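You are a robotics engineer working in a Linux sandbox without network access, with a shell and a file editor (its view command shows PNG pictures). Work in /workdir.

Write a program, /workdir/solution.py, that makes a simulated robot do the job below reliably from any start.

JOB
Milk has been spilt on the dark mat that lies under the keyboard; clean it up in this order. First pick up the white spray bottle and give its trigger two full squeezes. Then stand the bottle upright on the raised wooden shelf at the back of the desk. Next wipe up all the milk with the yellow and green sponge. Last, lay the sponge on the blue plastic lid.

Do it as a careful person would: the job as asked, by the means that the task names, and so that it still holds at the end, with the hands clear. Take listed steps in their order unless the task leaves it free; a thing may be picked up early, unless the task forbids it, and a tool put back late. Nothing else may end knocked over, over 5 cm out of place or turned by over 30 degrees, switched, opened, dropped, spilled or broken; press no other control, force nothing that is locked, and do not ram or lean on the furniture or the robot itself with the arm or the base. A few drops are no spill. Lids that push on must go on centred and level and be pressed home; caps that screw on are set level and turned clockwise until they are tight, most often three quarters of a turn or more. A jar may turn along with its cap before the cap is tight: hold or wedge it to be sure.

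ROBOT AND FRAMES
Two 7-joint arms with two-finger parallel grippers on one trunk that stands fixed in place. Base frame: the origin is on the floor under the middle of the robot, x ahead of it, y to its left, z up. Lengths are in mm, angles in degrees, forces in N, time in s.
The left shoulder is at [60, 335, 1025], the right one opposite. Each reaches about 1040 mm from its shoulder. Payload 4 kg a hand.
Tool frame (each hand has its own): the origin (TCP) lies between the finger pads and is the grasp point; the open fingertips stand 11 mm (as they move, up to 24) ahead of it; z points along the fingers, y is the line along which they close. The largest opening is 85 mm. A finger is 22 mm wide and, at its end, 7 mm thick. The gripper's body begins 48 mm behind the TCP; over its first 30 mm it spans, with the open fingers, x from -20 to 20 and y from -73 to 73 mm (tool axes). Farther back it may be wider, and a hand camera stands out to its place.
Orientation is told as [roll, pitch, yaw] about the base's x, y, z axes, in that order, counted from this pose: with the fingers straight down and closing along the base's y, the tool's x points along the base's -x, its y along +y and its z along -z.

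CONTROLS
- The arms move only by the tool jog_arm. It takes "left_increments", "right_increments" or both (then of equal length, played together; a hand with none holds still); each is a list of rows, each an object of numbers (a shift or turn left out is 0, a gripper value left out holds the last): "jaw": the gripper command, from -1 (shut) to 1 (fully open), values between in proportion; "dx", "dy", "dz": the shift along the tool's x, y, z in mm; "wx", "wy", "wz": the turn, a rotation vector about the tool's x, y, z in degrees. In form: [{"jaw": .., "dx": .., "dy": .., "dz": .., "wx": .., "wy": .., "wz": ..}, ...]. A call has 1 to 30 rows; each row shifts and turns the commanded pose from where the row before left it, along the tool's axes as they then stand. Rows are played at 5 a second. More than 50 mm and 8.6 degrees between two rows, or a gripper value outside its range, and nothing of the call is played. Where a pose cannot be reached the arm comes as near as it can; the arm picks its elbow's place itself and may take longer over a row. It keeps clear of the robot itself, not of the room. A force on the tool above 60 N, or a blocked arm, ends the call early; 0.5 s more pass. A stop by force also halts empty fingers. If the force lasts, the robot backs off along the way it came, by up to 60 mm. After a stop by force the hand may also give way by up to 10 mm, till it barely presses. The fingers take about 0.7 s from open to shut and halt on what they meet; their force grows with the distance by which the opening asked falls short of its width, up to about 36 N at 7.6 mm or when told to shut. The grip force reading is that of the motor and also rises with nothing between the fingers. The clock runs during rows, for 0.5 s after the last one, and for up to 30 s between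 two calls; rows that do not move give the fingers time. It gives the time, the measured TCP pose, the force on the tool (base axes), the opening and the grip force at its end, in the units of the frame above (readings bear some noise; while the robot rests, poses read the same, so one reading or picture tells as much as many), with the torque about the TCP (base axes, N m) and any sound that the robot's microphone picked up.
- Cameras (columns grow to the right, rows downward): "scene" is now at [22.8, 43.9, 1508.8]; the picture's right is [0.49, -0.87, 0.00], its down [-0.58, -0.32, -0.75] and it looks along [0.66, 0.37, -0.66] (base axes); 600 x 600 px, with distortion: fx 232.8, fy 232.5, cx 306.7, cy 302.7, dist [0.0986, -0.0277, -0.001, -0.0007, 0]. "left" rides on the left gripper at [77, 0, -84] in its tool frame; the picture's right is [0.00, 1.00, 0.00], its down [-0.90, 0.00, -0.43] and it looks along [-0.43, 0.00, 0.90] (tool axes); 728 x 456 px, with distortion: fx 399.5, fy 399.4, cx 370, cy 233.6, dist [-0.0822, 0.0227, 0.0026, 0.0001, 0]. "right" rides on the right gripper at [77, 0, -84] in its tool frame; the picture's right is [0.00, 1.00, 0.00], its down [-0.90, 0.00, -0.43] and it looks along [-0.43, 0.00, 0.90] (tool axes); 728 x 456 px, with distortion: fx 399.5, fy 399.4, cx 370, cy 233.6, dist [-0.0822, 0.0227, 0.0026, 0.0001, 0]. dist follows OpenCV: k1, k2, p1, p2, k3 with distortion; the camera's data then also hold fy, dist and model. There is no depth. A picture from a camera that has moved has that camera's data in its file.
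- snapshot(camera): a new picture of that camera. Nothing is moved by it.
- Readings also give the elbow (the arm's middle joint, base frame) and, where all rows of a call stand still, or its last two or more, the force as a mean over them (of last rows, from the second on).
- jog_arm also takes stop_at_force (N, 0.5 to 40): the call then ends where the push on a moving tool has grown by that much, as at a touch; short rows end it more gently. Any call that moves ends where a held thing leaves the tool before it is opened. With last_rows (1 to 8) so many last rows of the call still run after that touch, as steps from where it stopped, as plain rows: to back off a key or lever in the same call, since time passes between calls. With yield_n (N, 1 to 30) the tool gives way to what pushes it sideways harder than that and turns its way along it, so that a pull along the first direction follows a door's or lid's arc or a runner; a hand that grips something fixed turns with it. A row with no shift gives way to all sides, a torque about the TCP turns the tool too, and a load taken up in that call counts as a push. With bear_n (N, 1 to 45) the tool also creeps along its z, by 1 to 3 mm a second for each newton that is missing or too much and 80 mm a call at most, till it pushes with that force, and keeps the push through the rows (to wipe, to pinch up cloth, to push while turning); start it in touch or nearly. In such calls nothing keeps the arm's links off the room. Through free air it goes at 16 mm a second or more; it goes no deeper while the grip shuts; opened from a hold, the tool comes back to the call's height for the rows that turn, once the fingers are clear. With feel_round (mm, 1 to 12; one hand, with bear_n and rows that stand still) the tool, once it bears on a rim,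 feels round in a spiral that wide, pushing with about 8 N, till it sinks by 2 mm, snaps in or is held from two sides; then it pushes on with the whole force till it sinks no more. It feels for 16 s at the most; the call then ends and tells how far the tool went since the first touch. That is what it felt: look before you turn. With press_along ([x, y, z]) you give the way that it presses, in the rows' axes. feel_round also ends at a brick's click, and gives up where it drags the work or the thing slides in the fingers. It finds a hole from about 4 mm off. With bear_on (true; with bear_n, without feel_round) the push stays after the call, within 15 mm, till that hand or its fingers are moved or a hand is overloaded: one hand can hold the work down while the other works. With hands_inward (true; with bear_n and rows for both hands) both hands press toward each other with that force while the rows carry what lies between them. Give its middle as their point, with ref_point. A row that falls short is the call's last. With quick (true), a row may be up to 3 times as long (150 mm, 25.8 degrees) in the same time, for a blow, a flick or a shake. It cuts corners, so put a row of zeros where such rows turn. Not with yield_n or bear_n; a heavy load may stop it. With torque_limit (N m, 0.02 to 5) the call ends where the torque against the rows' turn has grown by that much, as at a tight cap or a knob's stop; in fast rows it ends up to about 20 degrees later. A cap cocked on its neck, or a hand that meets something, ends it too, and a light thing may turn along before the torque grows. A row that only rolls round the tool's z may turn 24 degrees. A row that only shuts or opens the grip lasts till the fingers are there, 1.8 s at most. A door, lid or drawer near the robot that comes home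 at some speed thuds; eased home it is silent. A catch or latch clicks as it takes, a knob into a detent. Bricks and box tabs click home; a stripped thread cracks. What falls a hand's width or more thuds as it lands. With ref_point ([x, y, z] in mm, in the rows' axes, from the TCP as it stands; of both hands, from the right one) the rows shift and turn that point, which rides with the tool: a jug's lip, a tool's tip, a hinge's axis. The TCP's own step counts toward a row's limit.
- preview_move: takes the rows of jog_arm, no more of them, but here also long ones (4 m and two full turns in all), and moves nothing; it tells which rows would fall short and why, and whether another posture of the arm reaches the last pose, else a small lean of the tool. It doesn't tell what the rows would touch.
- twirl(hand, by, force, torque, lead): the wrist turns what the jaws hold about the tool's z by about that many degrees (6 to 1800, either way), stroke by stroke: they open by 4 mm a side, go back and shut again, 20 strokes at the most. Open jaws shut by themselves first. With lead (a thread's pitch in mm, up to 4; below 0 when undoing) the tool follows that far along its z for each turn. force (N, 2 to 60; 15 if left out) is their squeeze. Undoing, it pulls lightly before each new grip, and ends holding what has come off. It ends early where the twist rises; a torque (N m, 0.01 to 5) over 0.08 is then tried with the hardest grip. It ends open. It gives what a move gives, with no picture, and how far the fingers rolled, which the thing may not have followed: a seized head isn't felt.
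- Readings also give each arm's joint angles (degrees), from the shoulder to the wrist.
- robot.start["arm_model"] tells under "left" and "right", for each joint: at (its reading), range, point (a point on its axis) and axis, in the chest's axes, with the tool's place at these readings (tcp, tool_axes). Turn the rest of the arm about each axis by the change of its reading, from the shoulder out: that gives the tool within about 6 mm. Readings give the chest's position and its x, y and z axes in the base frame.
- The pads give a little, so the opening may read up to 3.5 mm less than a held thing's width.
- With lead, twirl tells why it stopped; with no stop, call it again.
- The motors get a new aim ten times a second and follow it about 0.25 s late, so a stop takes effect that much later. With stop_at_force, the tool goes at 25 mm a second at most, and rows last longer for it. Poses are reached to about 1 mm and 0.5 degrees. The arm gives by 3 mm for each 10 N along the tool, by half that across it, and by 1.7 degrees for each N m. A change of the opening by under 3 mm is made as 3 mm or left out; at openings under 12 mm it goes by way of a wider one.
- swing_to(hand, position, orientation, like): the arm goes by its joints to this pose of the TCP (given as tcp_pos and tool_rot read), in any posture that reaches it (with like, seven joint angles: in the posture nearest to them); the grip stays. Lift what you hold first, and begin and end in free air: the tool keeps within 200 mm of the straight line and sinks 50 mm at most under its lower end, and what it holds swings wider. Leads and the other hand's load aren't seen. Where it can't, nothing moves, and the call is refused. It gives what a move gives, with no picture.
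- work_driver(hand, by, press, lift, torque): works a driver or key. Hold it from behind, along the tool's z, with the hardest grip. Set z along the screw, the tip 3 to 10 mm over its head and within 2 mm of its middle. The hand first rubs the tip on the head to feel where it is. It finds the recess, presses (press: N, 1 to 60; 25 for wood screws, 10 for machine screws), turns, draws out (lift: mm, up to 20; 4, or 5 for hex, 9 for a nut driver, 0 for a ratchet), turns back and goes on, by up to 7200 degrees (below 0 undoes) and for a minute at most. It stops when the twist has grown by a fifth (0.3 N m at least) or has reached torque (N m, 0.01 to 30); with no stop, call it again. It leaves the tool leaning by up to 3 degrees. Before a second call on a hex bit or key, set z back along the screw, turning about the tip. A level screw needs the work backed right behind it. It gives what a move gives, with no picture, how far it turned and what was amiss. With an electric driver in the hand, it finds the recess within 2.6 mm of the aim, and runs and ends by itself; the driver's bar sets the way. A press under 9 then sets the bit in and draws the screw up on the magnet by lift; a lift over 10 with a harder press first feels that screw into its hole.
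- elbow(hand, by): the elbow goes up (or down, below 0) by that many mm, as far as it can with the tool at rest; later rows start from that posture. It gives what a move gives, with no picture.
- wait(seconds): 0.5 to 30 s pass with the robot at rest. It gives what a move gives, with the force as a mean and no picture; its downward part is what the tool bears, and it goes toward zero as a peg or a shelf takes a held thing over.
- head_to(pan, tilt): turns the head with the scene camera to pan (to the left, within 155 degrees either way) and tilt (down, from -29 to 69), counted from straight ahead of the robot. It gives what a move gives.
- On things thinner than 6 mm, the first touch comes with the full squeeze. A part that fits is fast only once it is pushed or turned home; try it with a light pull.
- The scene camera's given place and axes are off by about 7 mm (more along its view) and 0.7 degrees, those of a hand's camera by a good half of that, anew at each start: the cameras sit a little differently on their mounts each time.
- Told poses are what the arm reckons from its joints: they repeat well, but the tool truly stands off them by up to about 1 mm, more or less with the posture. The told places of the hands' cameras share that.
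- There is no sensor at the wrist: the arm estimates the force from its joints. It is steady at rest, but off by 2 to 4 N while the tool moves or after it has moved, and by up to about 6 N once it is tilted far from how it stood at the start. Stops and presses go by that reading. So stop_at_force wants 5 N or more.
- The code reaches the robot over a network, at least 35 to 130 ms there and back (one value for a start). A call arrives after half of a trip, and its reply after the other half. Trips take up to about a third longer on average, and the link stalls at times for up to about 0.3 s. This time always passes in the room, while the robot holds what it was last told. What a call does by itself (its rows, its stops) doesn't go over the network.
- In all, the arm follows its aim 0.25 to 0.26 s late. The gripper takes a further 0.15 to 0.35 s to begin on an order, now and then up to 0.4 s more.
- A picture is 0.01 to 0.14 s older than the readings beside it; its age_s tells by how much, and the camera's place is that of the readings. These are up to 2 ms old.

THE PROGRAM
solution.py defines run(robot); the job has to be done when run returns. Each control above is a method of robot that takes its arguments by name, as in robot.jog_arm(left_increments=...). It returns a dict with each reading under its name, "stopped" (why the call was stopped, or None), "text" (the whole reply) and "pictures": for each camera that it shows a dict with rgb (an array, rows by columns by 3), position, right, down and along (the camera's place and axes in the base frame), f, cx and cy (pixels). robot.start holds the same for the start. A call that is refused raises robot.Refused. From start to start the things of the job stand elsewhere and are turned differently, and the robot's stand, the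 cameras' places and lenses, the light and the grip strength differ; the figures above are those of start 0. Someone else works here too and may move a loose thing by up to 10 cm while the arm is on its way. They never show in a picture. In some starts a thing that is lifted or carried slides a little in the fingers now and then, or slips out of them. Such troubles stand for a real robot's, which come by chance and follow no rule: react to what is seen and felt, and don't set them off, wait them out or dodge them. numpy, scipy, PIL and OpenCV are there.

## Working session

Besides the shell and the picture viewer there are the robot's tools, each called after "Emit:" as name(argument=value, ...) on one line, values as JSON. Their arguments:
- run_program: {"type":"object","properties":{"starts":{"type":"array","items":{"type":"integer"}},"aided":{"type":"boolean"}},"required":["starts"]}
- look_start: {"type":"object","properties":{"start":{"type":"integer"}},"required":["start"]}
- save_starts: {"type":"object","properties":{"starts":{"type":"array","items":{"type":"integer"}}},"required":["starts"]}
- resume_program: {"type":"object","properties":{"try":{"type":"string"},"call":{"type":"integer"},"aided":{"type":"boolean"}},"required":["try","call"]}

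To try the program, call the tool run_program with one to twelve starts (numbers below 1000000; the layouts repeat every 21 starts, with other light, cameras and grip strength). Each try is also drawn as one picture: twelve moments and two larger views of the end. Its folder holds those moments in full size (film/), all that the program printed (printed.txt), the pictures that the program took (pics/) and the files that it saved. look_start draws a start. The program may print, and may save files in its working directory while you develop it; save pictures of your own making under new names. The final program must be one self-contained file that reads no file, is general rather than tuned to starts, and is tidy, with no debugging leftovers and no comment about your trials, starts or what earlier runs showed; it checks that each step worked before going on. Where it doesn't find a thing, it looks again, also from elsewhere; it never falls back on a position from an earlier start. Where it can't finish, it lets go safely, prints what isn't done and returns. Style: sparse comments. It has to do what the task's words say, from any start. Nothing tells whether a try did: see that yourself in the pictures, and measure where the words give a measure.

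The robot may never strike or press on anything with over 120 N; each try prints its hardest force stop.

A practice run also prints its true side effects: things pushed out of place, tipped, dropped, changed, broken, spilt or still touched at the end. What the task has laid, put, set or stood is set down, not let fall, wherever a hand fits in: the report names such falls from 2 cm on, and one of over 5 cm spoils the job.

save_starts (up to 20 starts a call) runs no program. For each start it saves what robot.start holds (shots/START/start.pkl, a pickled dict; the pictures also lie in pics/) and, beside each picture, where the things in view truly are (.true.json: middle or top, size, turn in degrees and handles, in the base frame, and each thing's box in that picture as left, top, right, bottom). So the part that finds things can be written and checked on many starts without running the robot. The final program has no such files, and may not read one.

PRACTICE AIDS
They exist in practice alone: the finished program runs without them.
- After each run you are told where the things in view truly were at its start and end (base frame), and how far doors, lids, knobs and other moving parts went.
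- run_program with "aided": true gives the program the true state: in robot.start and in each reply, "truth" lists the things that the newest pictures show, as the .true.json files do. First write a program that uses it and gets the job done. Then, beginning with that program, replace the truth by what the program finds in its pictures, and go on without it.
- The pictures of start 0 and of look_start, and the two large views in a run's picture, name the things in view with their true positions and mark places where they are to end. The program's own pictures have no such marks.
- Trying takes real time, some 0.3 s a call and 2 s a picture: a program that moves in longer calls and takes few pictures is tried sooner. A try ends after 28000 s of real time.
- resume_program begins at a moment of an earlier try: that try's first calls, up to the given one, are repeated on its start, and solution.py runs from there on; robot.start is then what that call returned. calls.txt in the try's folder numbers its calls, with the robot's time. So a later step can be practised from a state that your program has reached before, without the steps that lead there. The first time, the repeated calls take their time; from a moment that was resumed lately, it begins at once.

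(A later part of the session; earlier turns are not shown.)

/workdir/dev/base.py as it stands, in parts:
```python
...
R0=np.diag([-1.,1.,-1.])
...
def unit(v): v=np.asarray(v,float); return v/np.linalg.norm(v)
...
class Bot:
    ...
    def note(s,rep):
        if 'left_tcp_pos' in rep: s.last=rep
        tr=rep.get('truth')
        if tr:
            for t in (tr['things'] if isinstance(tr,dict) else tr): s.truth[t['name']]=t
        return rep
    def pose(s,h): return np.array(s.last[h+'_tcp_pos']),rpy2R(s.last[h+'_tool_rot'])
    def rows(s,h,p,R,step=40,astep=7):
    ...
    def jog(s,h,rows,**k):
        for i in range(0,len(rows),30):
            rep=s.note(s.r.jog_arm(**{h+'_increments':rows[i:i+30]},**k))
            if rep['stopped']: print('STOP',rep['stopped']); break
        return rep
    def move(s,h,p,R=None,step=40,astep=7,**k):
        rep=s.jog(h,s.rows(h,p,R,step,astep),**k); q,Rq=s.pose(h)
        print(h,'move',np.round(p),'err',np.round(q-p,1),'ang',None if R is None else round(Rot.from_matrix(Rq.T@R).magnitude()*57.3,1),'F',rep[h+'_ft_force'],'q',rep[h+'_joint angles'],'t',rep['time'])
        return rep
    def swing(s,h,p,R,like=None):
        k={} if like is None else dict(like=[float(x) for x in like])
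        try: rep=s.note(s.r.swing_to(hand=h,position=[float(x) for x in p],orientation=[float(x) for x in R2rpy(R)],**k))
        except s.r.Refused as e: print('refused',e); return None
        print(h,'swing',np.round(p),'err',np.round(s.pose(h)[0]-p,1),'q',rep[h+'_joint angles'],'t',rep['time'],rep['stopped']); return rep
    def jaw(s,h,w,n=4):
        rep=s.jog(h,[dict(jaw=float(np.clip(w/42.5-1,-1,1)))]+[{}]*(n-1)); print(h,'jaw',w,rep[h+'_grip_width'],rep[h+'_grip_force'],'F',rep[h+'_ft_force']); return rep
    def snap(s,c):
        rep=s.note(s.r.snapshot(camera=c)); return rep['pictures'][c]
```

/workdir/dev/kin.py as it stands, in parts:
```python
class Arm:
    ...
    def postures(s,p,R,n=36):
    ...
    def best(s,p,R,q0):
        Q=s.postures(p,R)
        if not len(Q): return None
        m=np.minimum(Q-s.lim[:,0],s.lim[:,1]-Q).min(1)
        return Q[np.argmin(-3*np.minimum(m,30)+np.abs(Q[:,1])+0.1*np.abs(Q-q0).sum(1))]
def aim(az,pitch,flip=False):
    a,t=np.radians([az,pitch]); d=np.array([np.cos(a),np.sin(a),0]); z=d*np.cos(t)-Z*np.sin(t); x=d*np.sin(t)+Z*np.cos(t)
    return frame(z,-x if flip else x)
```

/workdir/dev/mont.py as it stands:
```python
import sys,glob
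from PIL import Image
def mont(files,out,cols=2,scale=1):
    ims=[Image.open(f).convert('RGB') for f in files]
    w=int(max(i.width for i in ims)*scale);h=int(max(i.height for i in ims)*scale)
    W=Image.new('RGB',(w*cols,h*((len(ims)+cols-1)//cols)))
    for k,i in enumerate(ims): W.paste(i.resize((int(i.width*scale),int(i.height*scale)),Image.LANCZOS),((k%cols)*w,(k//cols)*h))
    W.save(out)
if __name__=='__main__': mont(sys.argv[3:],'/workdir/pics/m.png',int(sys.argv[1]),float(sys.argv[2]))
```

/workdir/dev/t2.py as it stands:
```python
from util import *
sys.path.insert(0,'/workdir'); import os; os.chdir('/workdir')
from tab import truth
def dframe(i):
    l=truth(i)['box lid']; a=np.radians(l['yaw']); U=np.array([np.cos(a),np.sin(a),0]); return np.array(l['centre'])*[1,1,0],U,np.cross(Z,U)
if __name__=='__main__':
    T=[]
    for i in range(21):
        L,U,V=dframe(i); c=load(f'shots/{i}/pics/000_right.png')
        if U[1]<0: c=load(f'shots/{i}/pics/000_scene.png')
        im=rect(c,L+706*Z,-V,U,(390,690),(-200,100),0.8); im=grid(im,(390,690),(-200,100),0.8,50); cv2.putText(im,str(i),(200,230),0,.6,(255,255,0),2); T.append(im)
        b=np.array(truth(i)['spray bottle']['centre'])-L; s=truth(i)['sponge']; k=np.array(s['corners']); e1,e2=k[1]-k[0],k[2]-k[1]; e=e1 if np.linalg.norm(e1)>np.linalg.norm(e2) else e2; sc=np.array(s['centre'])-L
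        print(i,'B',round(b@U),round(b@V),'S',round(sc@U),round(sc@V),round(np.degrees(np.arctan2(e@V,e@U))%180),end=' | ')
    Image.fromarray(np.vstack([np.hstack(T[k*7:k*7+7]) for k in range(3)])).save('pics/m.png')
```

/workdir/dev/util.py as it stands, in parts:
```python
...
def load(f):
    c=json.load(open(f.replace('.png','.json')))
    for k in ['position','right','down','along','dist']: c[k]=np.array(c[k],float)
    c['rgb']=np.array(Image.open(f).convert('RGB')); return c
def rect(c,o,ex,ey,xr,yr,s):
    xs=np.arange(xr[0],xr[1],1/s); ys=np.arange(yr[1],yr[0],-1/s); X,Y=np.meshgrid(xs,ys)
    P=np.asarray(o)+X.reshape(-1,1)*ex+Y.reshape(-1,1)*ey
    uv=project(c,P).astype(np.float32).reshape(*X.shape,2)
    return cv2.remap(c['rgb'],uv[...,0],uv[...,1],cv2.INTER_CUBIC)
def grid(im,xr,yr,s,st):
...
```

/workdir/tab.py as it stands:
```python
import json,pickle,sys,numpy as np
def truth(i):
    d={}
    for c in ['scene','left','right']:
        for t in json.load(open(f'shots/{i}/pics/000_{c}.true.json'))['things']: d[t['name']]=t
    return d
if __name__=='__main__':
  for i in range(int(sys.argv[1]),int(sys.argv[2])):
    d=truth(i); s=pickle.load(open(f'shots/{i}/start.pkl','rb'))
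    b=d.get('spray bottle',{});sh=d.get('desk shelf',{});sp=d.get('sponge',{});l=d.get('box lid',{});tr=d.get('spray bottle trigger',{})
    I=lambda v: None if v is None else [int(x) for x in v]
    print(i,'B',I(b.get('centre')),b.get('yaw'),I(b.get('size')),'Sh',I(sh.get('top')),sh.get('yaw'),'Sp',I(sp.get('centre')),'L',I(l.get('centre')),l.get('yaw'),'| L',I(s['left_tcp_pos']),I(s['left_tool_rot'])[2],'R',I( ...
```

View /workdir/pics/m.png

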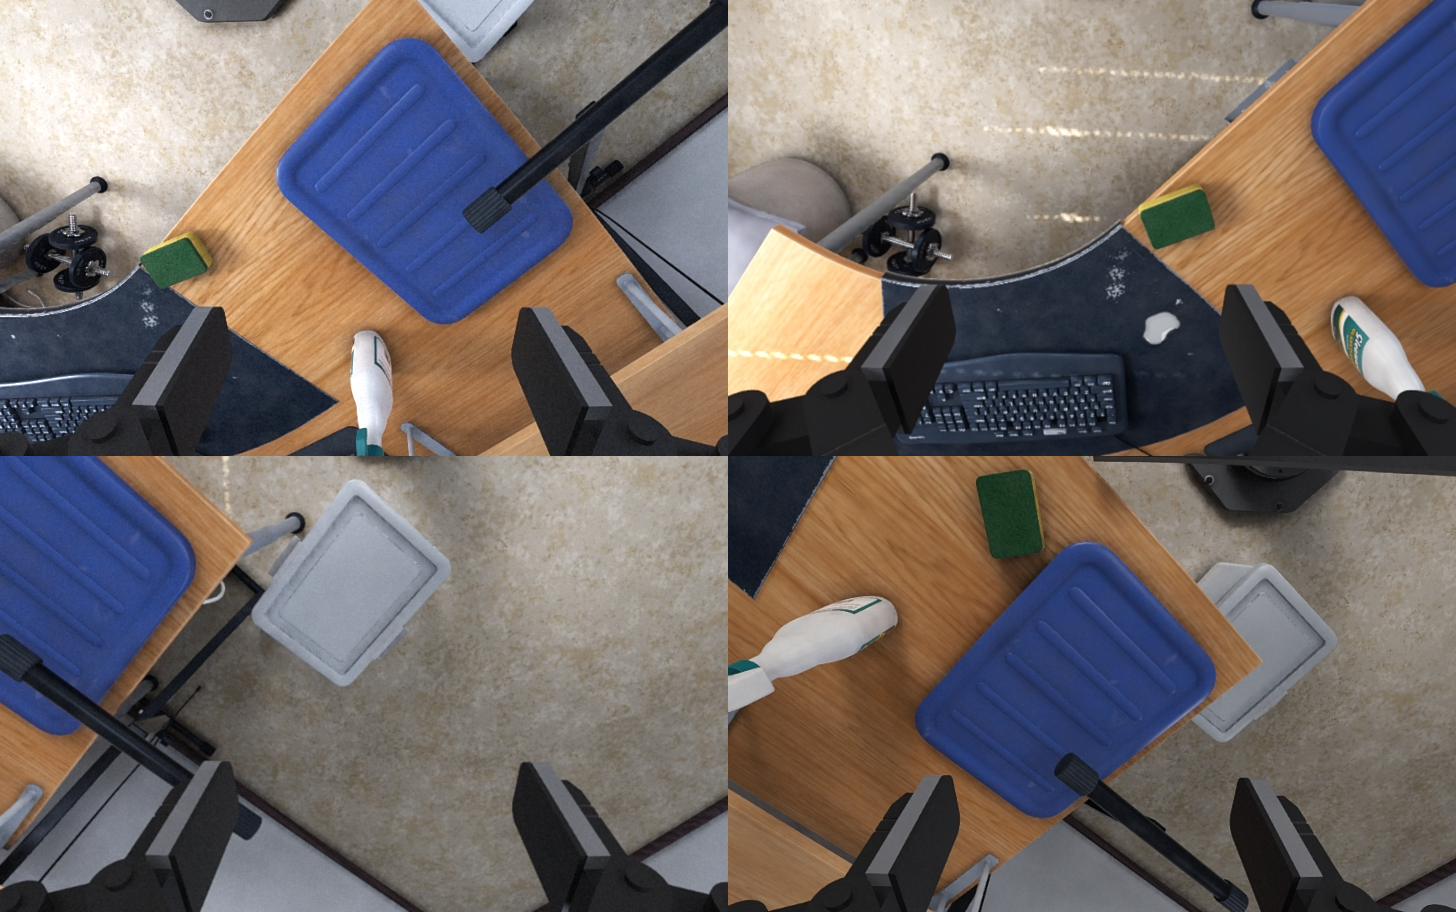

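```bash
cd /workdir && cat > dev/e6.py <<'E'
LOG=open('log.txt','w'); _p=print
def print(*a): _p(*a,file=LOG,flush=True)
def run(robot):
    b=Bot(robot); A={h:Arm(robot.start,h) for h in ('left','right')}
    for a in A.values(): a.postures(np.array([500,0,900.]),R0)
    def go(h,p,R):
        q=A[h].best(p,R,b.last[h+'_joint angles']); return b.swing(h,p,R,q)
    def rel(n):
        T=b.truth[n]; q,Rq=b.pose(h); print('   REL',n,np.round(np.array(T['centre'])-q),np.round(np.array(T['corners'])[:,2]),'w',b.last[h+'_grip_width'],b.last[h+'_grip_force'],'z',round(q[2],1),'F',b.last[h+'_ft_force'],'t',b.last['time'],b.last['text'].split('head pan')[1][22:].replace('\n',' '))
    h='left'; o='right'; L=np.array(b.truth['box lid']['centre'])*[1,1,0];U=unit([1,1,0]);V=unit([-1,1,0])
    b.move(o,[400,-400,1200],R0)
    def sp():
        S=b.truth['sponge']; k=np.array(S['corners']); e1,e2=k[1]-k[0],k[2]-k[1]; e=e1 if np.linalg.norm(e1)>np.linalg.norm(e2) else e2
        return np.array(S['centre']),np.degrees(np.arctan2(e[1],e[0]))
    s,az=sp(); rad=np.degrees(np.arctan2(*(s-A[h].S)[1::-1])); az=rad+(az-rad+90)%180-90; P=55
    R=aim(az,P); p=s*[1,1,0]+736*Z; go(h,p-100*R[:,2]+130*Z,R); b.move(h,p-100*R[:,2]+40*Z,R); b.snap(h); s2,az2=sp(); print('SMOVED?',s2-s)
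    b.move(h,p+50*Z,R); b.move(h,p,R,20); b.jaw(h,36,7); b.snap(h); rel('sponge')
    b.move(h,p+60*Z,R); rel('sponge'); Rs=R
    m=L-72*U-505*V+705*Z; rad=np.degrees(np.arctan2(*(m-A[h].S)[1::-1])); R=aim(rad,P); d=unit((m-A[h].S)*[1,1,0])
    view=m+150*Z-150*d
    b.move(h,view,R); b.snap(h); b.snap('scene')
    b.move(h,m+60*Z-70*U,R); rel('sponge')
    for z in (42,38,35,32,29,26):
        b.move(h,m+z*Z-70*U,R); b.note(robot.wait(seconds=0.5)); rel('sponge')
    z=29; b.move(h,m+z*Z-70*U,R)
    b.move(h,m+z*Z+70*U,R,10); rel('sponge');b.move(h,m+(z+40)*Z+70*U,R); b.move(h,view,R); b.snap(h); b.snap('scene'); rel('sponge')
    b.move(h,m+60*Z+70*U,R); b.move(h,m+z*Z+70*U,R,10)
    b.move(h,m+z*Z-70*U,R,10); rel('sponge');b.move(h,m+(z+40)*Z-70*U,R); b.move(h,view,R); b.snap(h); b.snap('scene'); rel('sponge')
    b.move(h,p+60*Z,Rs); b.move(h,p,Rs); b.jaw(h,85); b.move(h,p+100*Z,Rs); b.note(robot.head_to(pan=90,tilt=0))
E
cat dev/base.py dev/kin.py dev/e6.py > solution.py
```

```text
(no output)
```

Emit:
run_program(starts=[17], aided=true)

```text
start 17: the program ran to its end; ended at 71 s after 43 calls; force stops 0; side effects: none; picture: runs/008_start17/film.png
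truly, at the start (base frame, mm): spray bottle middle [767.0, 392.0, 840.0], turned 62.0 degrees; spray bottle trigger middle [750.0, 360.0, 930.0], turned to -0.0 degrees (shut 0.0, open 20.0); sponge middle [552.0, 148.0, 721.0]; box lid middle [474.0, 446.0, 717.0], turned 45.0 degrees
truly, at the end (base frame, mm): sponge middle [554.0, 148.0, 721.0]
truly, parts that move: spray bottle trigger turns from 0 (shut) to 20 (open) degrees: -0 at the start, -0 to -0 on the way, -0 at the end; control key slides from 0 (shut) to 4 (open) mm: -0 at the start, -0 to -0 on the way, -0 at the end; function key slides from 0 (shut) to 4 (open) mm: -0 at the start, -0 to -0 on the way, -0 at the end; shift key slides from 0 (shut) to 4 (open) mm: -0 at the start, -0 to -0 on the way, -0 at the end; alt key slides from 0 (shut) to 4 (open) mm: -0 at the start, -0 to -0 on the way, -0 at the end; caps lock key slides from 0 (shut) to 4 (open) mm: -0 at the start, -0 to -0 on the way, -0 at the end; letter z key slides from 0 (shut) to 4 (open) mm: -0 at the start, -0 to -0 on the way, -0 at the end; tab key slides from 0 (shut) to 4 (open) mm: -0 at the start, -0 to -0 on the way, -0 at the end
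```

```bash
cd /workdir && cut -c1-230 runs/008_start17/log.txt | grep -v ' move ' ; ls runs/008_start17/pics; python3 dev/mont.py 2 1 $(ls runs/008_start17/pics/*_left.png | tail -4)
```

```text
left swing [504. 116. 948.] err [0.3 0.2 0.7] q [73.0, 30.1, 38.9, 103.5, 22.0, 44.0, -88.7] t 17.4 None
SMOVED? [0. 0. 0.]
left jaw 36 38.6 8.5 F [-1.1, 1.8, 5.3]
   REL sponge [  1.   2. -19.] [709. 710. 709. 708.] w 38.6 8.5 z 739.6 F [-1.1, 1.8, 5.3] t 23.7 
   REL sponge [  2.   3. -23.] [759. 759. 758. 758.] w 37.4 7.1 z 793.4 F [-0.3, 0.0, 0.0] t 24.8 
   REL sponge [  2.  -0. -25.] [729. 729. 729. 726.] w 37.4 6.5 z 764.8 F [-1.6, 0.7, -0.3] t 29.1 
   REL sponge [  2.  -0. -24.] [713. 712. 712. 712.] w 37.8 7.3 z 748.2 F [-0.5, 0.9, 0.5] t 31.1 
   REL sponge [  2.  -0. -22.] [712. 712. 711. 710.] w 38.2 8.5 z 744.8 F [-0.4, 0.8, 5.4] t 33.0 
   REL sponge [  2.  -0. -19.] [711. 711. 711. 710.] w 38.6 8.7 z 742.3 F [-0.4, 0.4, 8.3] t 34.9 
   REL sponge [  2.   0. -18.] [711. 711. 711. 710.] w 39.4 10.0 z 739.9 F [-1.1, 0.8, 9.4] t 36.8 
   REL sponge [  1.   0. -15.] [710. 711. 711. 709.] w 39.8 10.7 z 737.1 F [-0.6, 1.3, 12.7] t 38.7 
   REL sponge [  1.   0. -13.] [710. 711. 711. 709.] w 40.2 11.8 z 735.2 F [-1.5, 2.6, 17.6] t 40.6 
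   REL sponge [ -0.  -4. -14.] [732. 723. 714. 711.] w 39.8 12.4 z 735.6 F [-9.8, -7.5, 18.2] t 44.8 
   REL sponge [  2.  -0. -25.] [819. 819. 819. 816.] w 37.8 6.1 z 854.8 F [-0.5, 0.0, 0.3] t 48.7 
   REL sponge [  4.   2. -14.] [712. 711. 734. 725.] w 39.4 9.8 z 736.0 F [3.5, 3.9, 8.1] t 56.5 
   REL sponge [  2.   0. -24.] [818. 818. 817. 814.] w 37.8 6.4 z 853.4 F [-0.7, 1.1, 1.7] t 60.4 
left jaw 85 85.0 0.1 F [0.1, 1.3, 1.3]
000_left.json
000_left.png
000_right.json
000_right.png
000_scene.json
000_scene.png
005_left.json
005_left.png
010_left.json
010_left.png
013_left.json
013_left.png
014_scene.json
014_scene.png
035_left.json
035_left.png
036_scene.json
036_scene.png
043_left.json
043_left.png
044_scene.json
044_scene.png
```

View /workdir/pics/m.png

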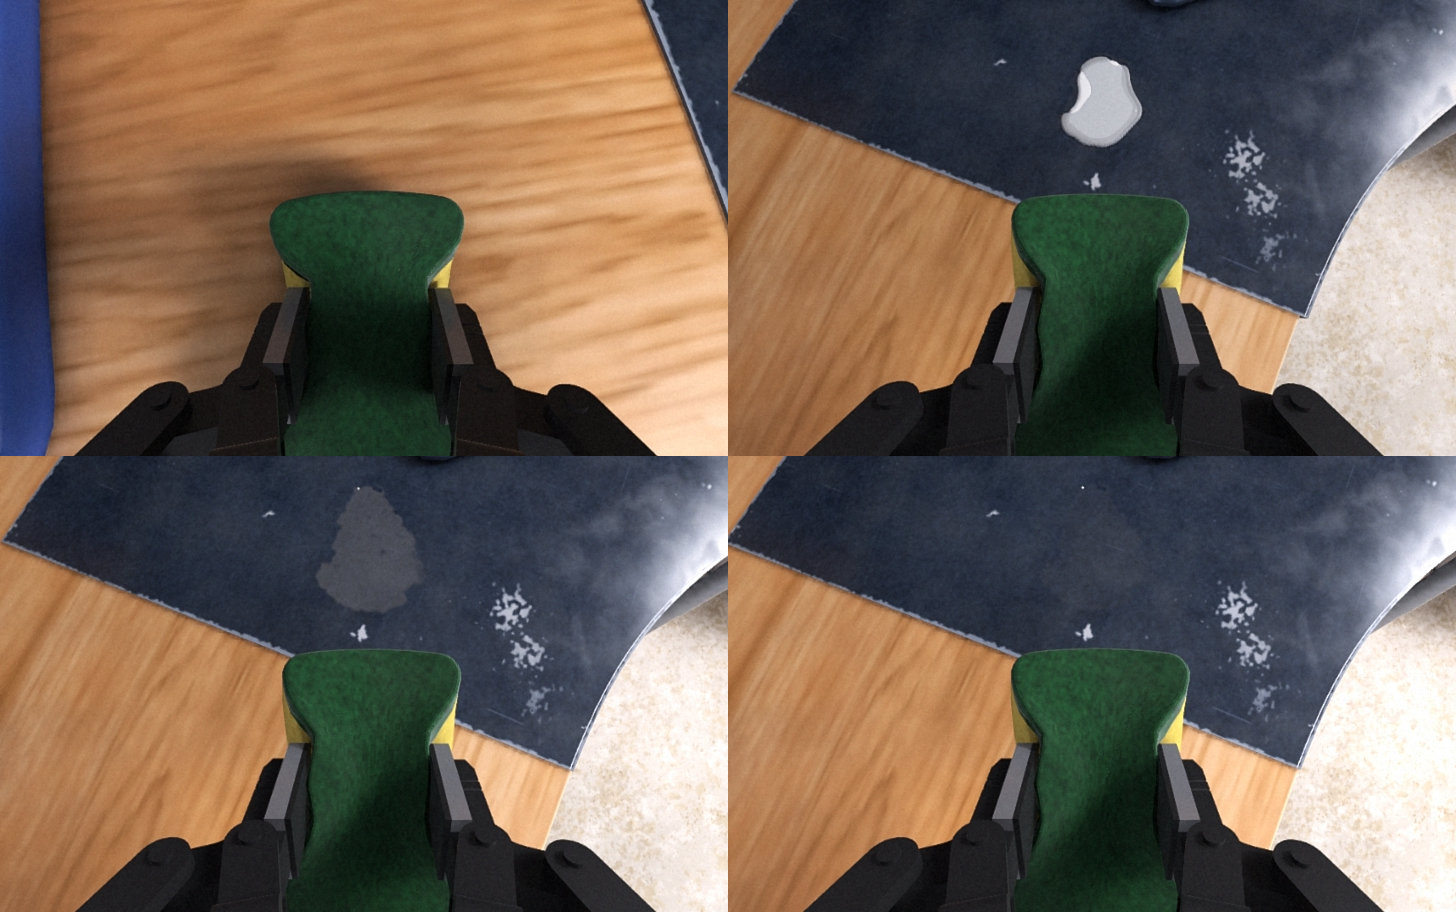

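```bash
cd /workdir/dev && python3 - <<'E'
from t2 import *
L,U,V=dframe(17); T=[]
for n in ('013','035','043'):
    c=load(f'runs/008_start17/pics/{n}_left.png'); im=rect(c,L+706*Z,-V,U,(420,640),(-180,40),2.2); im=np.clip(im*1.6,0,255).astype(np.uint8); T.append(grid(im,(420,640),(-180,40),2.2,20))
Image.fromarray(np.hstack(T)).save('pics/m.png')
E
cd /workdir; python3 - <<'E'
from PIL import Image
import glob
print(sorted(glob.glob('/workdir/runs/008_start17/film/*')))
E
```

```text
['/workdir/runs/008_start17/film/00_0s.png', '/workdir/runs/008_start17/film/01_17s.png', '/workdir/runs/008_start17/film/02_24s.png', '/workdir/runs/008_start17/film/03_28s.png', '/workdir/runs/008_start17/film/04_33s.png', '/workdir/runs/008_start17/film/05_39s.png', '/workdir/runs/008_start17/film/06_45s.png', '/workdir/runs/008_start17/film/07_49s.png', '/workdir/runs/008_start17/film/08_56s.png', '/workdir/runs/008_start17/film/09_61s.png', '/workdir/runs/008_start17/film/10_67s.png', '/workdir/runs/008_start17/film/11_71s.png']
```

View /workdir/pics/m.png

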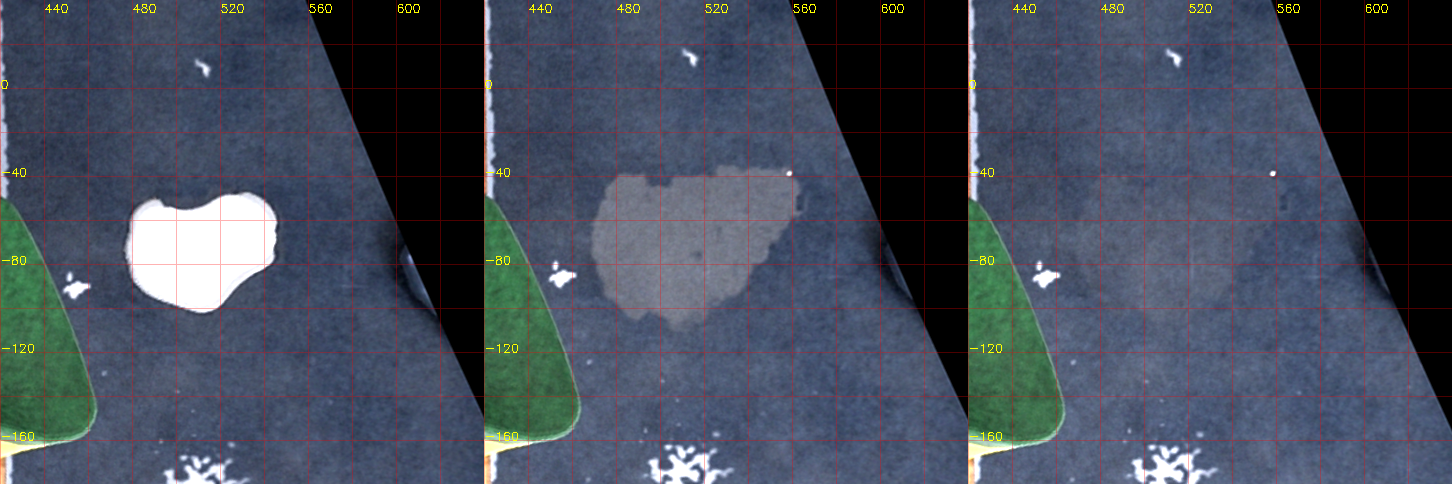

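View /workdir/runs/008_start17/film.png

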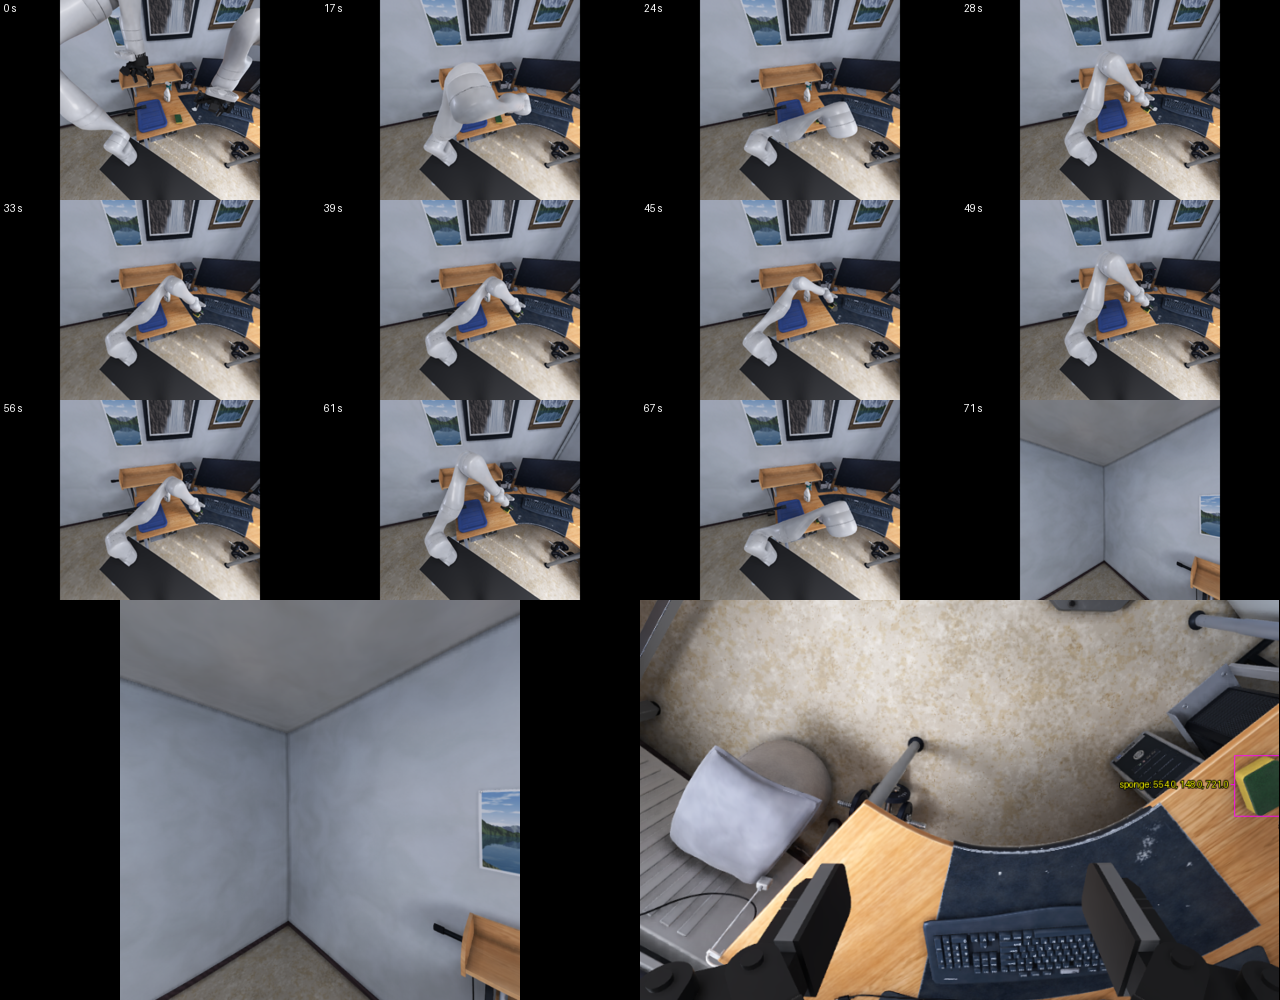

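```bash
cd /workdir && cat > dev/e7.py <<'E'
LOG=open('log.txt','w'); _p=print
def print(*a): _p(*a,file=LOG,flush=True)
def run(robot):
    b=Bot(robot); A={h:Arm(robot.start,h) for h in ('left','right')}
    for a in A.values(): a.postures(np.array([500,0,900.]),R0)
    def go(h,p,R):
        q=A[h].best(p,R,b.last[h+'_joint angles']); return b.swing(h,p,R,q)
    def bot():
        B=b.truth['spray bottle']; c=np.array(B['centre']); yaw=B['yaw']; a=np.radians(yaw); ex=np.array([np.cos(a),np.sin(a),0]); c[2]-=135; return c+3*ex,yaw,ex
    def rel():
        T=b.truth['spray bottle']; q,Rq=b.pose(h); print('   REL',np.round(np.array(T['centre'])-q),T.get('yaw'),T.get('tilt'),'trig',b.truth['spray bottle trigger']['now'],'w',b.last[h+'_grip_width'],b.last[o+'_grip_width'],b.last[o+'_grip_force'],'F',b.last[h+'_ft_force'],b.last[o+'_ft_force'],'t',b.last['time'],b.last['text'].split('head pan')[1][22:].replace('\n',' '))
    c,yaw,ex=bot(); h='left'; o='right'
    b.move(o,[400,-300,1200],R0)
    pitch=75 if b.last['left_tcp_pos'][0]>340 else 50
    R=aim(yaw+180,pitch); p=c+256*Z; go(h,p-80*R[:,2]+60*Z,R); b.snap(h)
    b.move(h,p-60*R[:,2],R); b.move(h,p,R,20); b.jaw(h,0,7); b.move(h,p+50*Z,R); b.snap(h); rel()
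    c,yaw,ex=bot(); Rs=aim(yaw-90,5,True); ps=c+203*Z-15.5*ex
    go(o,ps-250*Rs[:,2]+60*Z,Rs); b.jaw(o,76); b.move(o,ps-120*Rs[:,2],Rs); b.snap(o); b.move(o,ps-50*Rs[:,2],Rs); b.snap(o)
    print(robot.preview_move(right_increments=b.rows(o,ps,Rs,10))['text'])
    b.move(o,ps,Rs,10); b.snap(o); b.snap(h); b.snap('scene'); rel()
    sg=float(np.sign(Rs[:,1]@ex)); J=lambda w: w/42.5-1
    for k in range(2):
        b.jaw(o,65); rel()
        b.jog(o,[dict(jaw=J(65-4*(i+1)),dy=sg*2.0) for i in range(4)]+[{}]); rel()
        b.jaw(o,38); rel(); b.snap(o)
        b.jog(o,[dict(jaw=J(49+4*(i+1)),dy=-sg*2.0) for i in range(4)]+[{}]); rel()
        b.jaw(o,74); rel()
    b.move(o,ps-150*Rs[:,2],Rs); b.snap(o); rel()
    b.move(h,p,R,10,stop_at_force=6); rel(); b.jaw(h,85); rel(); b.move(h,p-80*R[:,2]+40*Z,R); b.note(robot.head_to(pan=90,tilt=0))
E
cat dev/base.py dev/kin.py dev/e7.py > solution.py
```

```text
(no output)
```

Emit:
run_program(starts=[19,1], aided=true)

```text
start 19: the program ran to its end; ended at 64 s after 37 calls; force stops 0; side effects: sponge was laid on the spill, not wiped over it; picture: runs/009_start19/film.png
truly, at the start (base frame, mm): spray bottle middle [530.0, 227.0, 840.0], turned 156.0 degrees; spray bottle trigger middle [563.0, 212.0, 930.0], turned to -0.0 degrees (shut 0.0, open 20.0); desk shelf top [848.0, 722.0, 915.0], turned -45.0 degrees; sponge middle [752.0, 331.0, 721.0]; box lid middle [474.0, 516.0, 717.0], turned 45.0 degrees
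truly, at the end (base frame, mm): spray bottle middle [532.0, 226.0, 840.0], turned 156.0 degrees; spray bottle trigger middle [565.0, 211.0, 930.0], turned to -0.0 degrees (shut 0.0, open 20.0); sponge middle [752.0, 331.0, 721.0]; box lid middle [474.0, 516.0, 717.0], turned 45.0 degrees
truly, parts that move: spray bottle trigger turns from 0 (shut) to 20 (open) degrees: -0 at the start, -0 to 20 on the way, -0 at the end

start 1: the program ran to its end; ended at 64 s after 37 calls; force stops 0; side effects: sponge was laid on the spill, not wiped over it; picture: runs/009_start1/film.png
truly, at the start (base frame, mm): spray bottle middle [761.0, 371.0, 840.0], turned 156.0 degrees; spray bottle trigger middle [794.0, 356.0, 930.0], turned to -0.0 degrees (shut 0.0, open 20.0); desk shelf top [884.0, 686.0, 915.0], turned -45.0 degrees; sponge middle [623.0, 179.0, 721.0]; box lid middle [509.0, 481.0, 717.0], turned 45.0 degrees
truly, at the end (base frame, mm): spray bottle middle [765.0, 371.0, 840.0], turned 156.0 degrees; spray bottle trigger middle [798.0, 356.0, 930.0], turned to -0.0 degrees (shut 0.0, open 20.0); sponge middle [623.0, 179.0, 721.0]; box lid middle [509.0, 481.0, 717.0], turned 45.0 degrees; control key middle [923.0, -23.0, 726.0], slid to -0.0 (shut 0.0, open 4.0); loudspeaker volume knob middle [1097.0, 331.0, 825.0], turned to 0.0 degrees (shut 0.0, open 270.0); shift key middle [943.0, -28.0, 727.0], slid to -0.0 (shut 0.0, open 4.0); function key middle [925.0, -49.0, 726.0], slid to -0.0 (shut 0.0, open 4.0); caps lock key middle [961.0, -22.0, 728.0], slid to -0.0 (shut 0.0, open 4.0); tab key middle [980.0, -18.0, 729.0], slid to -0.0 (shut 0.0, open 4.0); letter z key middle [945.0, -59.0, 727.0], slid to -0.0 (shut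 0.0, open 4.0); alt key middle [928.0, -73.0, 726.0], slid to -0.0 (shut 0.0, open 4.0); tick key middle [998.0, -12.0, 730.0], slid to -0.0 (shut 0.0, open 4.0); letter a key middle [964.0, -48.0, 728.0], slid to -0.0 (shut 0.0, open 4.0)
truly, parts that move: spray bottle trigger turns from 0 (shut) to 20 (open) degrees: -0 at the start, -0 to 20 on the way, -0 at the end; loudspeaker volume knob turns from 0 (shut) to 270 (open) degrees: 0 at the start, 0 to 0 on the way, 0 at the end; control key slides from 0 (shut) to 4 (open) mm: -0 at the start, -0 to -0 on the way, -0 at the end; function key slides from 0 (shut) to 4 (open) mm: -0 at the start, -0 to -0 on the way, -0 at the end; shift key slides from 0 (shut) to 4 (open) mm: -0 at the start, -0 to -0 on the way, -0 at the end; caps lock key slides from 0 (shut) to 4 (open) mm: -0 at the start, -0 to -0 on the way, -0 at the end; tab key slides from 0 (shut) to 4 (open) mm: -0 at the start, -0 to -0 on the way, -0 at the end; letter z key slides from 0 (shut) to 4 (open) mm: -0 at the start, -0 to -0 on the way, -0 at the end
```

```bash
cd /workdir && for s in 19 1; do cut -c1-200 runs/009_start$s/log.txt | grep -v ' jaw ' | grep -v '^left move'; done; ls runs/009_start19/pics/*.png; python3 dev/mont.py 3 0.7 $(ls runs/009_start19/pics/*.png | tail -9)
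```

```text
right move [ 400 -300 1200] err [-0.3  0.4  0.1] ang 0.3 F [-0.5, 1.4, 0.7] q [5.3, 4.5, 0.6, 73.5, -0.2, 101.9, 175.4] t 2.9
left swing [ 508.  237. 1098.] err [-0.2  0.1 -0.5] q [6.8, 9.5, -2.4, 88.4, -3.8, 67.7, 15.9] t 12.6 None
   REL [   2.   -1. -121.] 156.0 0 trig -0.0 w 24.0 85.2 0.1 F [-0.3, -0.2, -7.1] [-2.0, 0.7, -0.9] t 19.2 
right swing [ 440.   -6. 1039.] err [ 0.6 -0.2  0.3] q [23.1, 33.2, 18.5, 142.0, 58.5, -90.2, 169.6] t 30.5 None
right move [493. 113. 967.] err [ 0.1  1.  -0.8] ang 0.1 F [1.0, -0.1, 0.6] q [40.0, 48.9, 16.9, 126.0, 37.6, -87.7, 166.0] t 33.8
right move [521. 176. 961.] err [ 0.  -0.6  0.6] ang 0.3 F [1.3, 0.3, 1.2] q [44.0, 51.1, 14.9, 115.4, 32.5, -79.0, 162.3] t 34.9
every row is in reach
right move [541. 222. 957.] err [-0.5  0.1  0. ] ang 0.2 F [1.9, -1.9, 1.9] q [46.5, 53.5, 13.9, 106.8, 29.9, -72.4, 160.0] t 36.9
   REL [   4.   -2. -121.] 156.0 0 trig -0.0 w 24.0 76.4 0.1 F [0.8, -0.2, -7.2] [1.9, -1.9, 1.9] t 36.9 
   REL [   4.   -2. -121.] 156.0 0 trig -0.0 w 24.0 65.2 0.1 F [0.5, -0.2, -7.2] [2.0, -1.9, 1.9] t 39.0 
   REL [   4.   -2. -121.] 156.0 0 trig 20.0 w 24.0 49.6 24.8 F [1.0, 3.3, -7.2] [1.7, -5.4, 2.1] t 41.4 eard: click
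   REL [   3.   -2. -121.] 156.0 0 trig 20.0 w 24.0 49.2 36.6 F [0.1, 2.9, -6.8] [1.0, -4.5, 1.8] t 42.8 
   REL [   3.   -1. -121.] 156.0 0 trig -0.0 w 24.0 65.6 0.0 F [1.6, -0.3, -7.9] [-0.4, -0.1, 0.9] t 44.4 
   REL [   3.   -2. -121.] 156.0 0 trig -0.0 w 24.0 74.4 0.2 F [1.6, -0.2, -7.7] [-0.3, -0.1, 1.0] t 46.2 
   REL [   3.   -2. -121.] 156.0 0 trig -0.0 w 24.0 65.6 0.0 F [1.6, -0.4, -7.8] [-0.4, -0.1, 1.0] t 47.8 
   REL [   4.   -2. -122.] 156.0 0 trig 15.0 w 24.0 52.0 8.4 F [-1.0, 2.0, -7.5] [3.1, -3.9, 1.6] t 50.2 eard: click
   REL [   5.   -1. -121.] 156.0 1 trig 20.0 w 24.0 48.8 39.7 F [0.2, 3.3, -6.1] [3.6, -3.3, 0.1] t 51.6 
   REL [   4.   -1. -122.] 156.0 0 trig -0.0 w 24.0 65.2 0.0 F [1.7, 0.1, -7.3] [1.2, -1.6, 2.6] t 53.3 
   REL [   4.   -1. -122.] 156.0 0 trig -0.0 w 24.0 74.0 0.0 F [1.8, 0.0, -7.5] [1.1, -1.6, 2.5] t 55.1 
right move [481.  85. 970.] err [-0.   0.3  0.6] ang 0.3 F [1.5, 0.7, 1.6] q [38.0, 48.2, 18.6, 130.6, 40.5, -91.9, 168.0] t 56.5
   REL [   4.   -2. -122.] 156.0 0 trig -0.0 w 24.0 74.0 0.0 F [1.7, 0.5, -7.3] [1.5, 0.7, 1.6] t 56.5 
   REL [   3.   -1. -122.] 156.0 0 trig -0.0 w 24.0 74.0 0.0 F [0.7, -0.5, -5.9] [2.2, 0.8, 1.2] t 59.1 
   REL [   4.   -2. -121.] 156.0 0 trig -0.0 w 85.2 74.0 0.1 F [0.9, 0.5, 0.9] [2.1, 1.0, 1.1] t 61.1 
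right move [ 400 -300 1200] err [-0.1 -0.3 -0.3] ang 0.2 F [1.0, 1.3, -0.1] q [7.3, 4.5, 2.9, 73.6, -0.3, 101.9, 175.7] t 2.9
left swing [ 711.  393. 1082.] err [ 0.1 -0.5  0.3] q [-18.0, 26.6, -1.4, 78.4, -33.5, 48.0, 57.9] t 14.5 None
   REL [   3.   -0. -120.] 156.0 0 trig -0.0 w 23.9 85.2 0.0 F [0.4, -0.2, -5.3] [-0.2, 1.3, -0.7] t 20.9 
right swing [ 671.  140. 1040.] err [ 0.2  0.3 -0.4] q [28.3, 48.7, 11.7, 90.9, 52.7, -63.8, 142.5] t 30.1 None
right move [724. 259. 968.] err [-1.2 -0.4 -0.5] ang 0.4 F [4.3, 4.5, 2.8] q [34.1, 65.4, 10.0, 65.9, 48.4, -53.1, 138.3] t 33.2
right move [752. 322. 962.] err [-0.1 -1.1 -0.7] ang 0.1 F [4.7, 2.4, 2.9] q [36.6, 73.5, 10.6, 46.5, 51.8, -43.3, 128.5] t 34.2
every row is in reach
right move [772. 368. 958.] err [ 0.7  1.5 -0.1] ang 0.2 F [5.9, 3.3, 2.8] q [37.8, 83.5, 14.5, 22.7, 61.1, -34.7, 110.3] t 36.1
   REL [   3.   -1. -120.] 156.0 0 trig -0.0 w 23.9 76.0 0.0 F [0.6, -1.0, -6.4] [5.9, 3.3, 2.8] t 36.1 
   REL [   3.   -1. -120.] 156.0 0 trig -0.0 w 23.9 65.1 0.2 F [0.8, -0.9, -6.3] [4.4, 3.4, 2.4] t 38.3 
   REL [   5.   -0. -120.] 156.0 1 trig 15.6 w 23.9 52.1 9.1 F [0.9, 1.1, -6.2] [4.5, 0.7, 2.7] t 40.7 eard: click
   REL [   5.   -0. -121.] 156.0 1 trig 20.0 w 23.9 49.3 40.3 F [0.5, 2.7, -6.3] [3.4, 1.9, 3.5] t 42.3 
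   REL [   4.   -0. -121.] 156.0 1 trig -0.0 w 23.9 64.8 0.0 F [1.3, -1.2, -7.2] [3.5, 4.3, 3.3] t 43.9 
   REL [   4.   -1. -121.] 156.0 1 trig -0.0 w 23.9 74.1 0.0 F [1.2, -1.2, -6.9] [3.3, 4.3, 3.1] t 45.7 
   REL [   4.   -1. -121.] 156.0 1 trig -0.0 w 23.9 64.8 0.1 F [1.0, -1.4, -7.0] [3.4, 4.1, 3.7] t 47.4 
   REL [   6.   -1. -121.] 156.0 2 trig 20.0 w 23.9 49.3 12.5 F [1.5, 0.9, -5.9] [3.0, 0.7, 2.8] t 49.0 eard: click
   REL [   6.   -0. -120.] 156.0 2 trig 20.0 w 23.9 49.3 41.0 F [1.8, 1.1, -6.2] [3.1, 1.4, 3.0] t 50.7 
   REL [   5.   -0. -121.] 156.0 1 trig -0.0 w 23.9 65.7 0.0 F [1.1, -0.4, -7.5] [4.7, 4.5, 2.6] t 52.4 
   REL [   5.   -1. -121.] 156.0 1 trig -0.0 w 23.9 74.7 0.0 F [1.1, -0.6, -7.4] [4.6, 4.3, 2.6] t 54.1 
right move [712. 231. 971.] err [0.1 0.5 1.2] ang 0.4 F [6.0, 3.6, 1.6] q [33.3, 62.3, 10.7, 72.7, 47.8, -56.3, 140.9] t 55.8
   REL [   5.   -1. -121.] 156.0 1 trig -0.0 w 23.9 74.7 0.0 F [1.7, -0.7, -7.4] [6.0, 3.6, 1.6] t 55.8 
   REL [   5.   -1. -120.] 156.0 1 trig -0.0 w 23.9 74.7 0.0 F [-0.3, -1.2, -6.4] [5.7, 3.6, 2.1] t 58.5 
   REL [   7.   -1. -121.] 156.0 0 trig -0.0 w 85.2 74.7 0.0 F [1.0, -1.0, 1.0] [5.6, 3.7, 2.4] t 60.6 
runs/009_start19/pics/000_left.png
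runs/009_start19/pics/000_right.png
runs/009_start19/pics/000_scene.png
runs/009_start19/pics/004_left.png
runs/009_start19/pics/010_left.png
runs/009_start19/pics/015_right.png
runs/009_start19/pics/017_right.png
runs/009_start19/pics/021_right.png
runs/009_start19/pics/022_left.png
runs/009_start19/pics/023_scene.png
runs/009_start19/pics/028_right.png
runs/009_start19/pics/035_right.png
runs/009_start19/pics/040_right.png
```

View /workdir/pics/m.png

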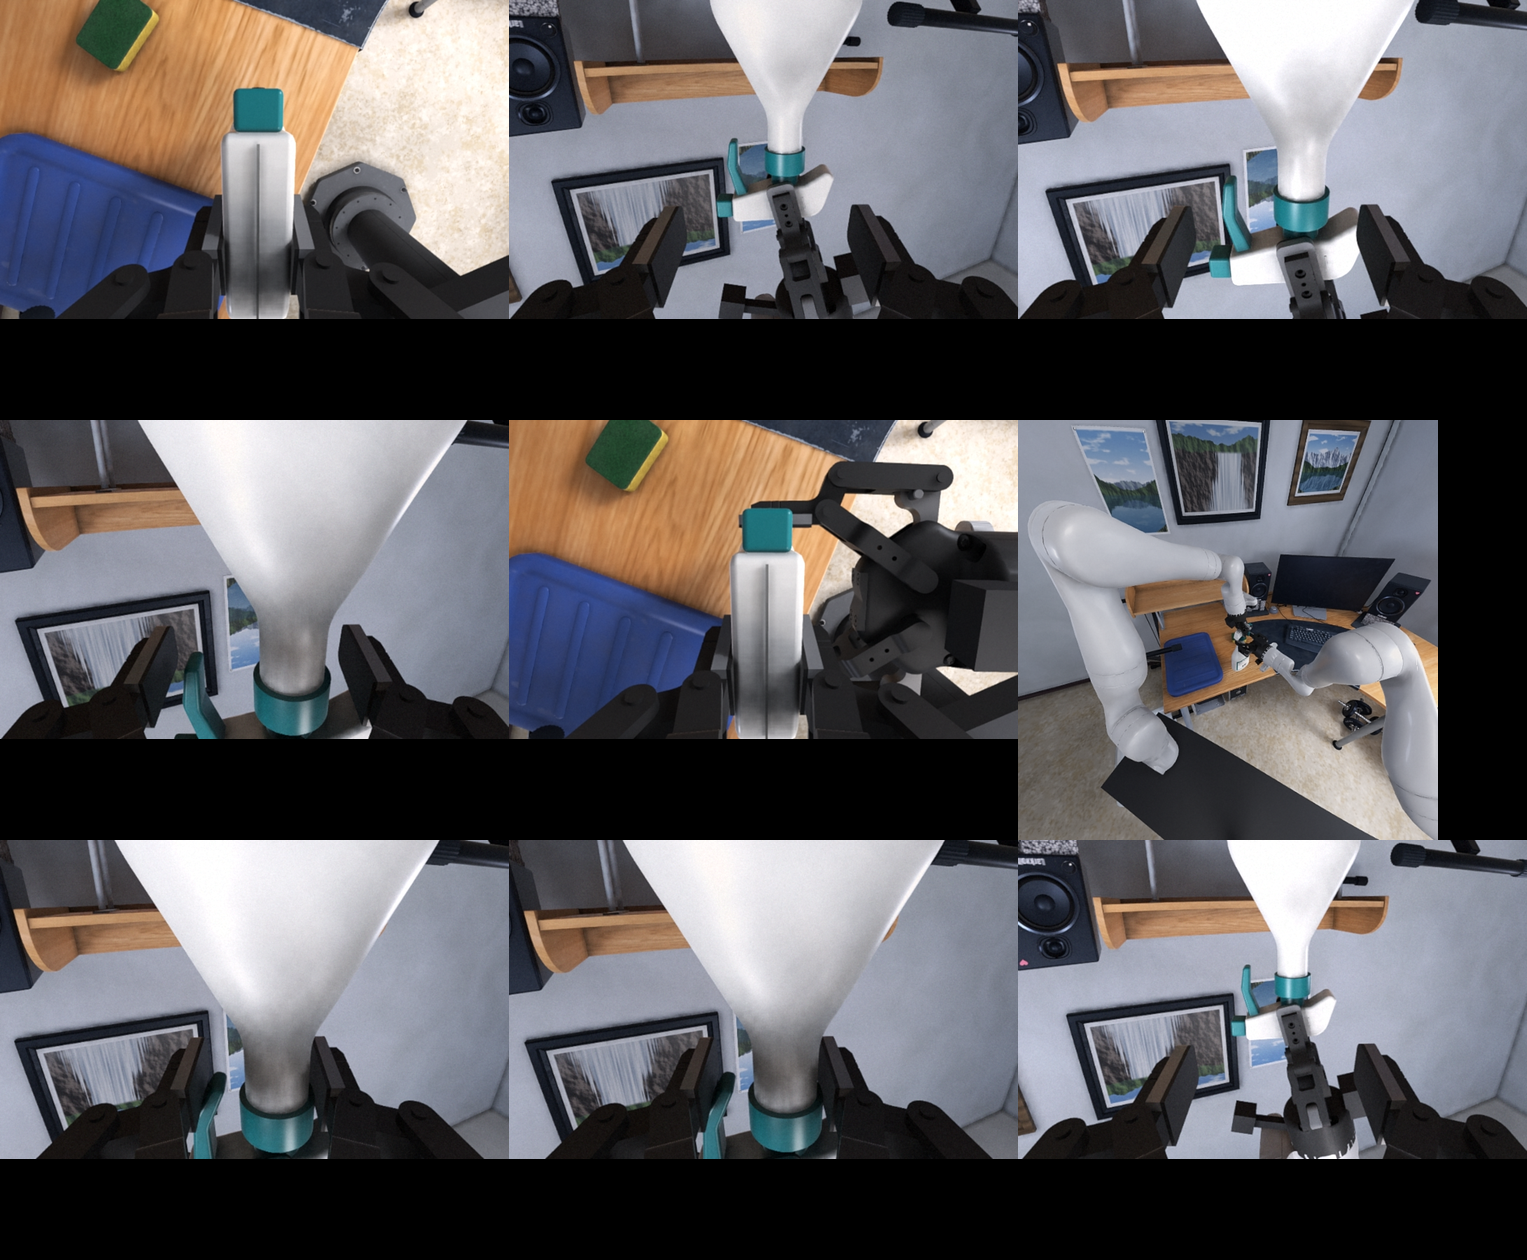

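```bash
cd /workdir/dev && python3 - <<'E'
from t2 import *
import pickle
# top view mosaics in desk frame at desk height
T=[]
for i,cam in ((17,'right'),(9,'right'),(9,'scene'),(26,'scene')):
    L,U,V=dframe(i); c=load(f'shots/{i}/pics/000_{cam}.png'); im=rect(c,L+706*Z,-V,U,(-300,1200),(-700,650),0.45); T.append(grid(im,(-300,1200),(-700,650),0.45,100))
Image.fromarray(np.vstack([np.hstack(T[:2]),np.hstack(T[2:])])).save('pics/m.png')
E
```

```text
(no output)
```

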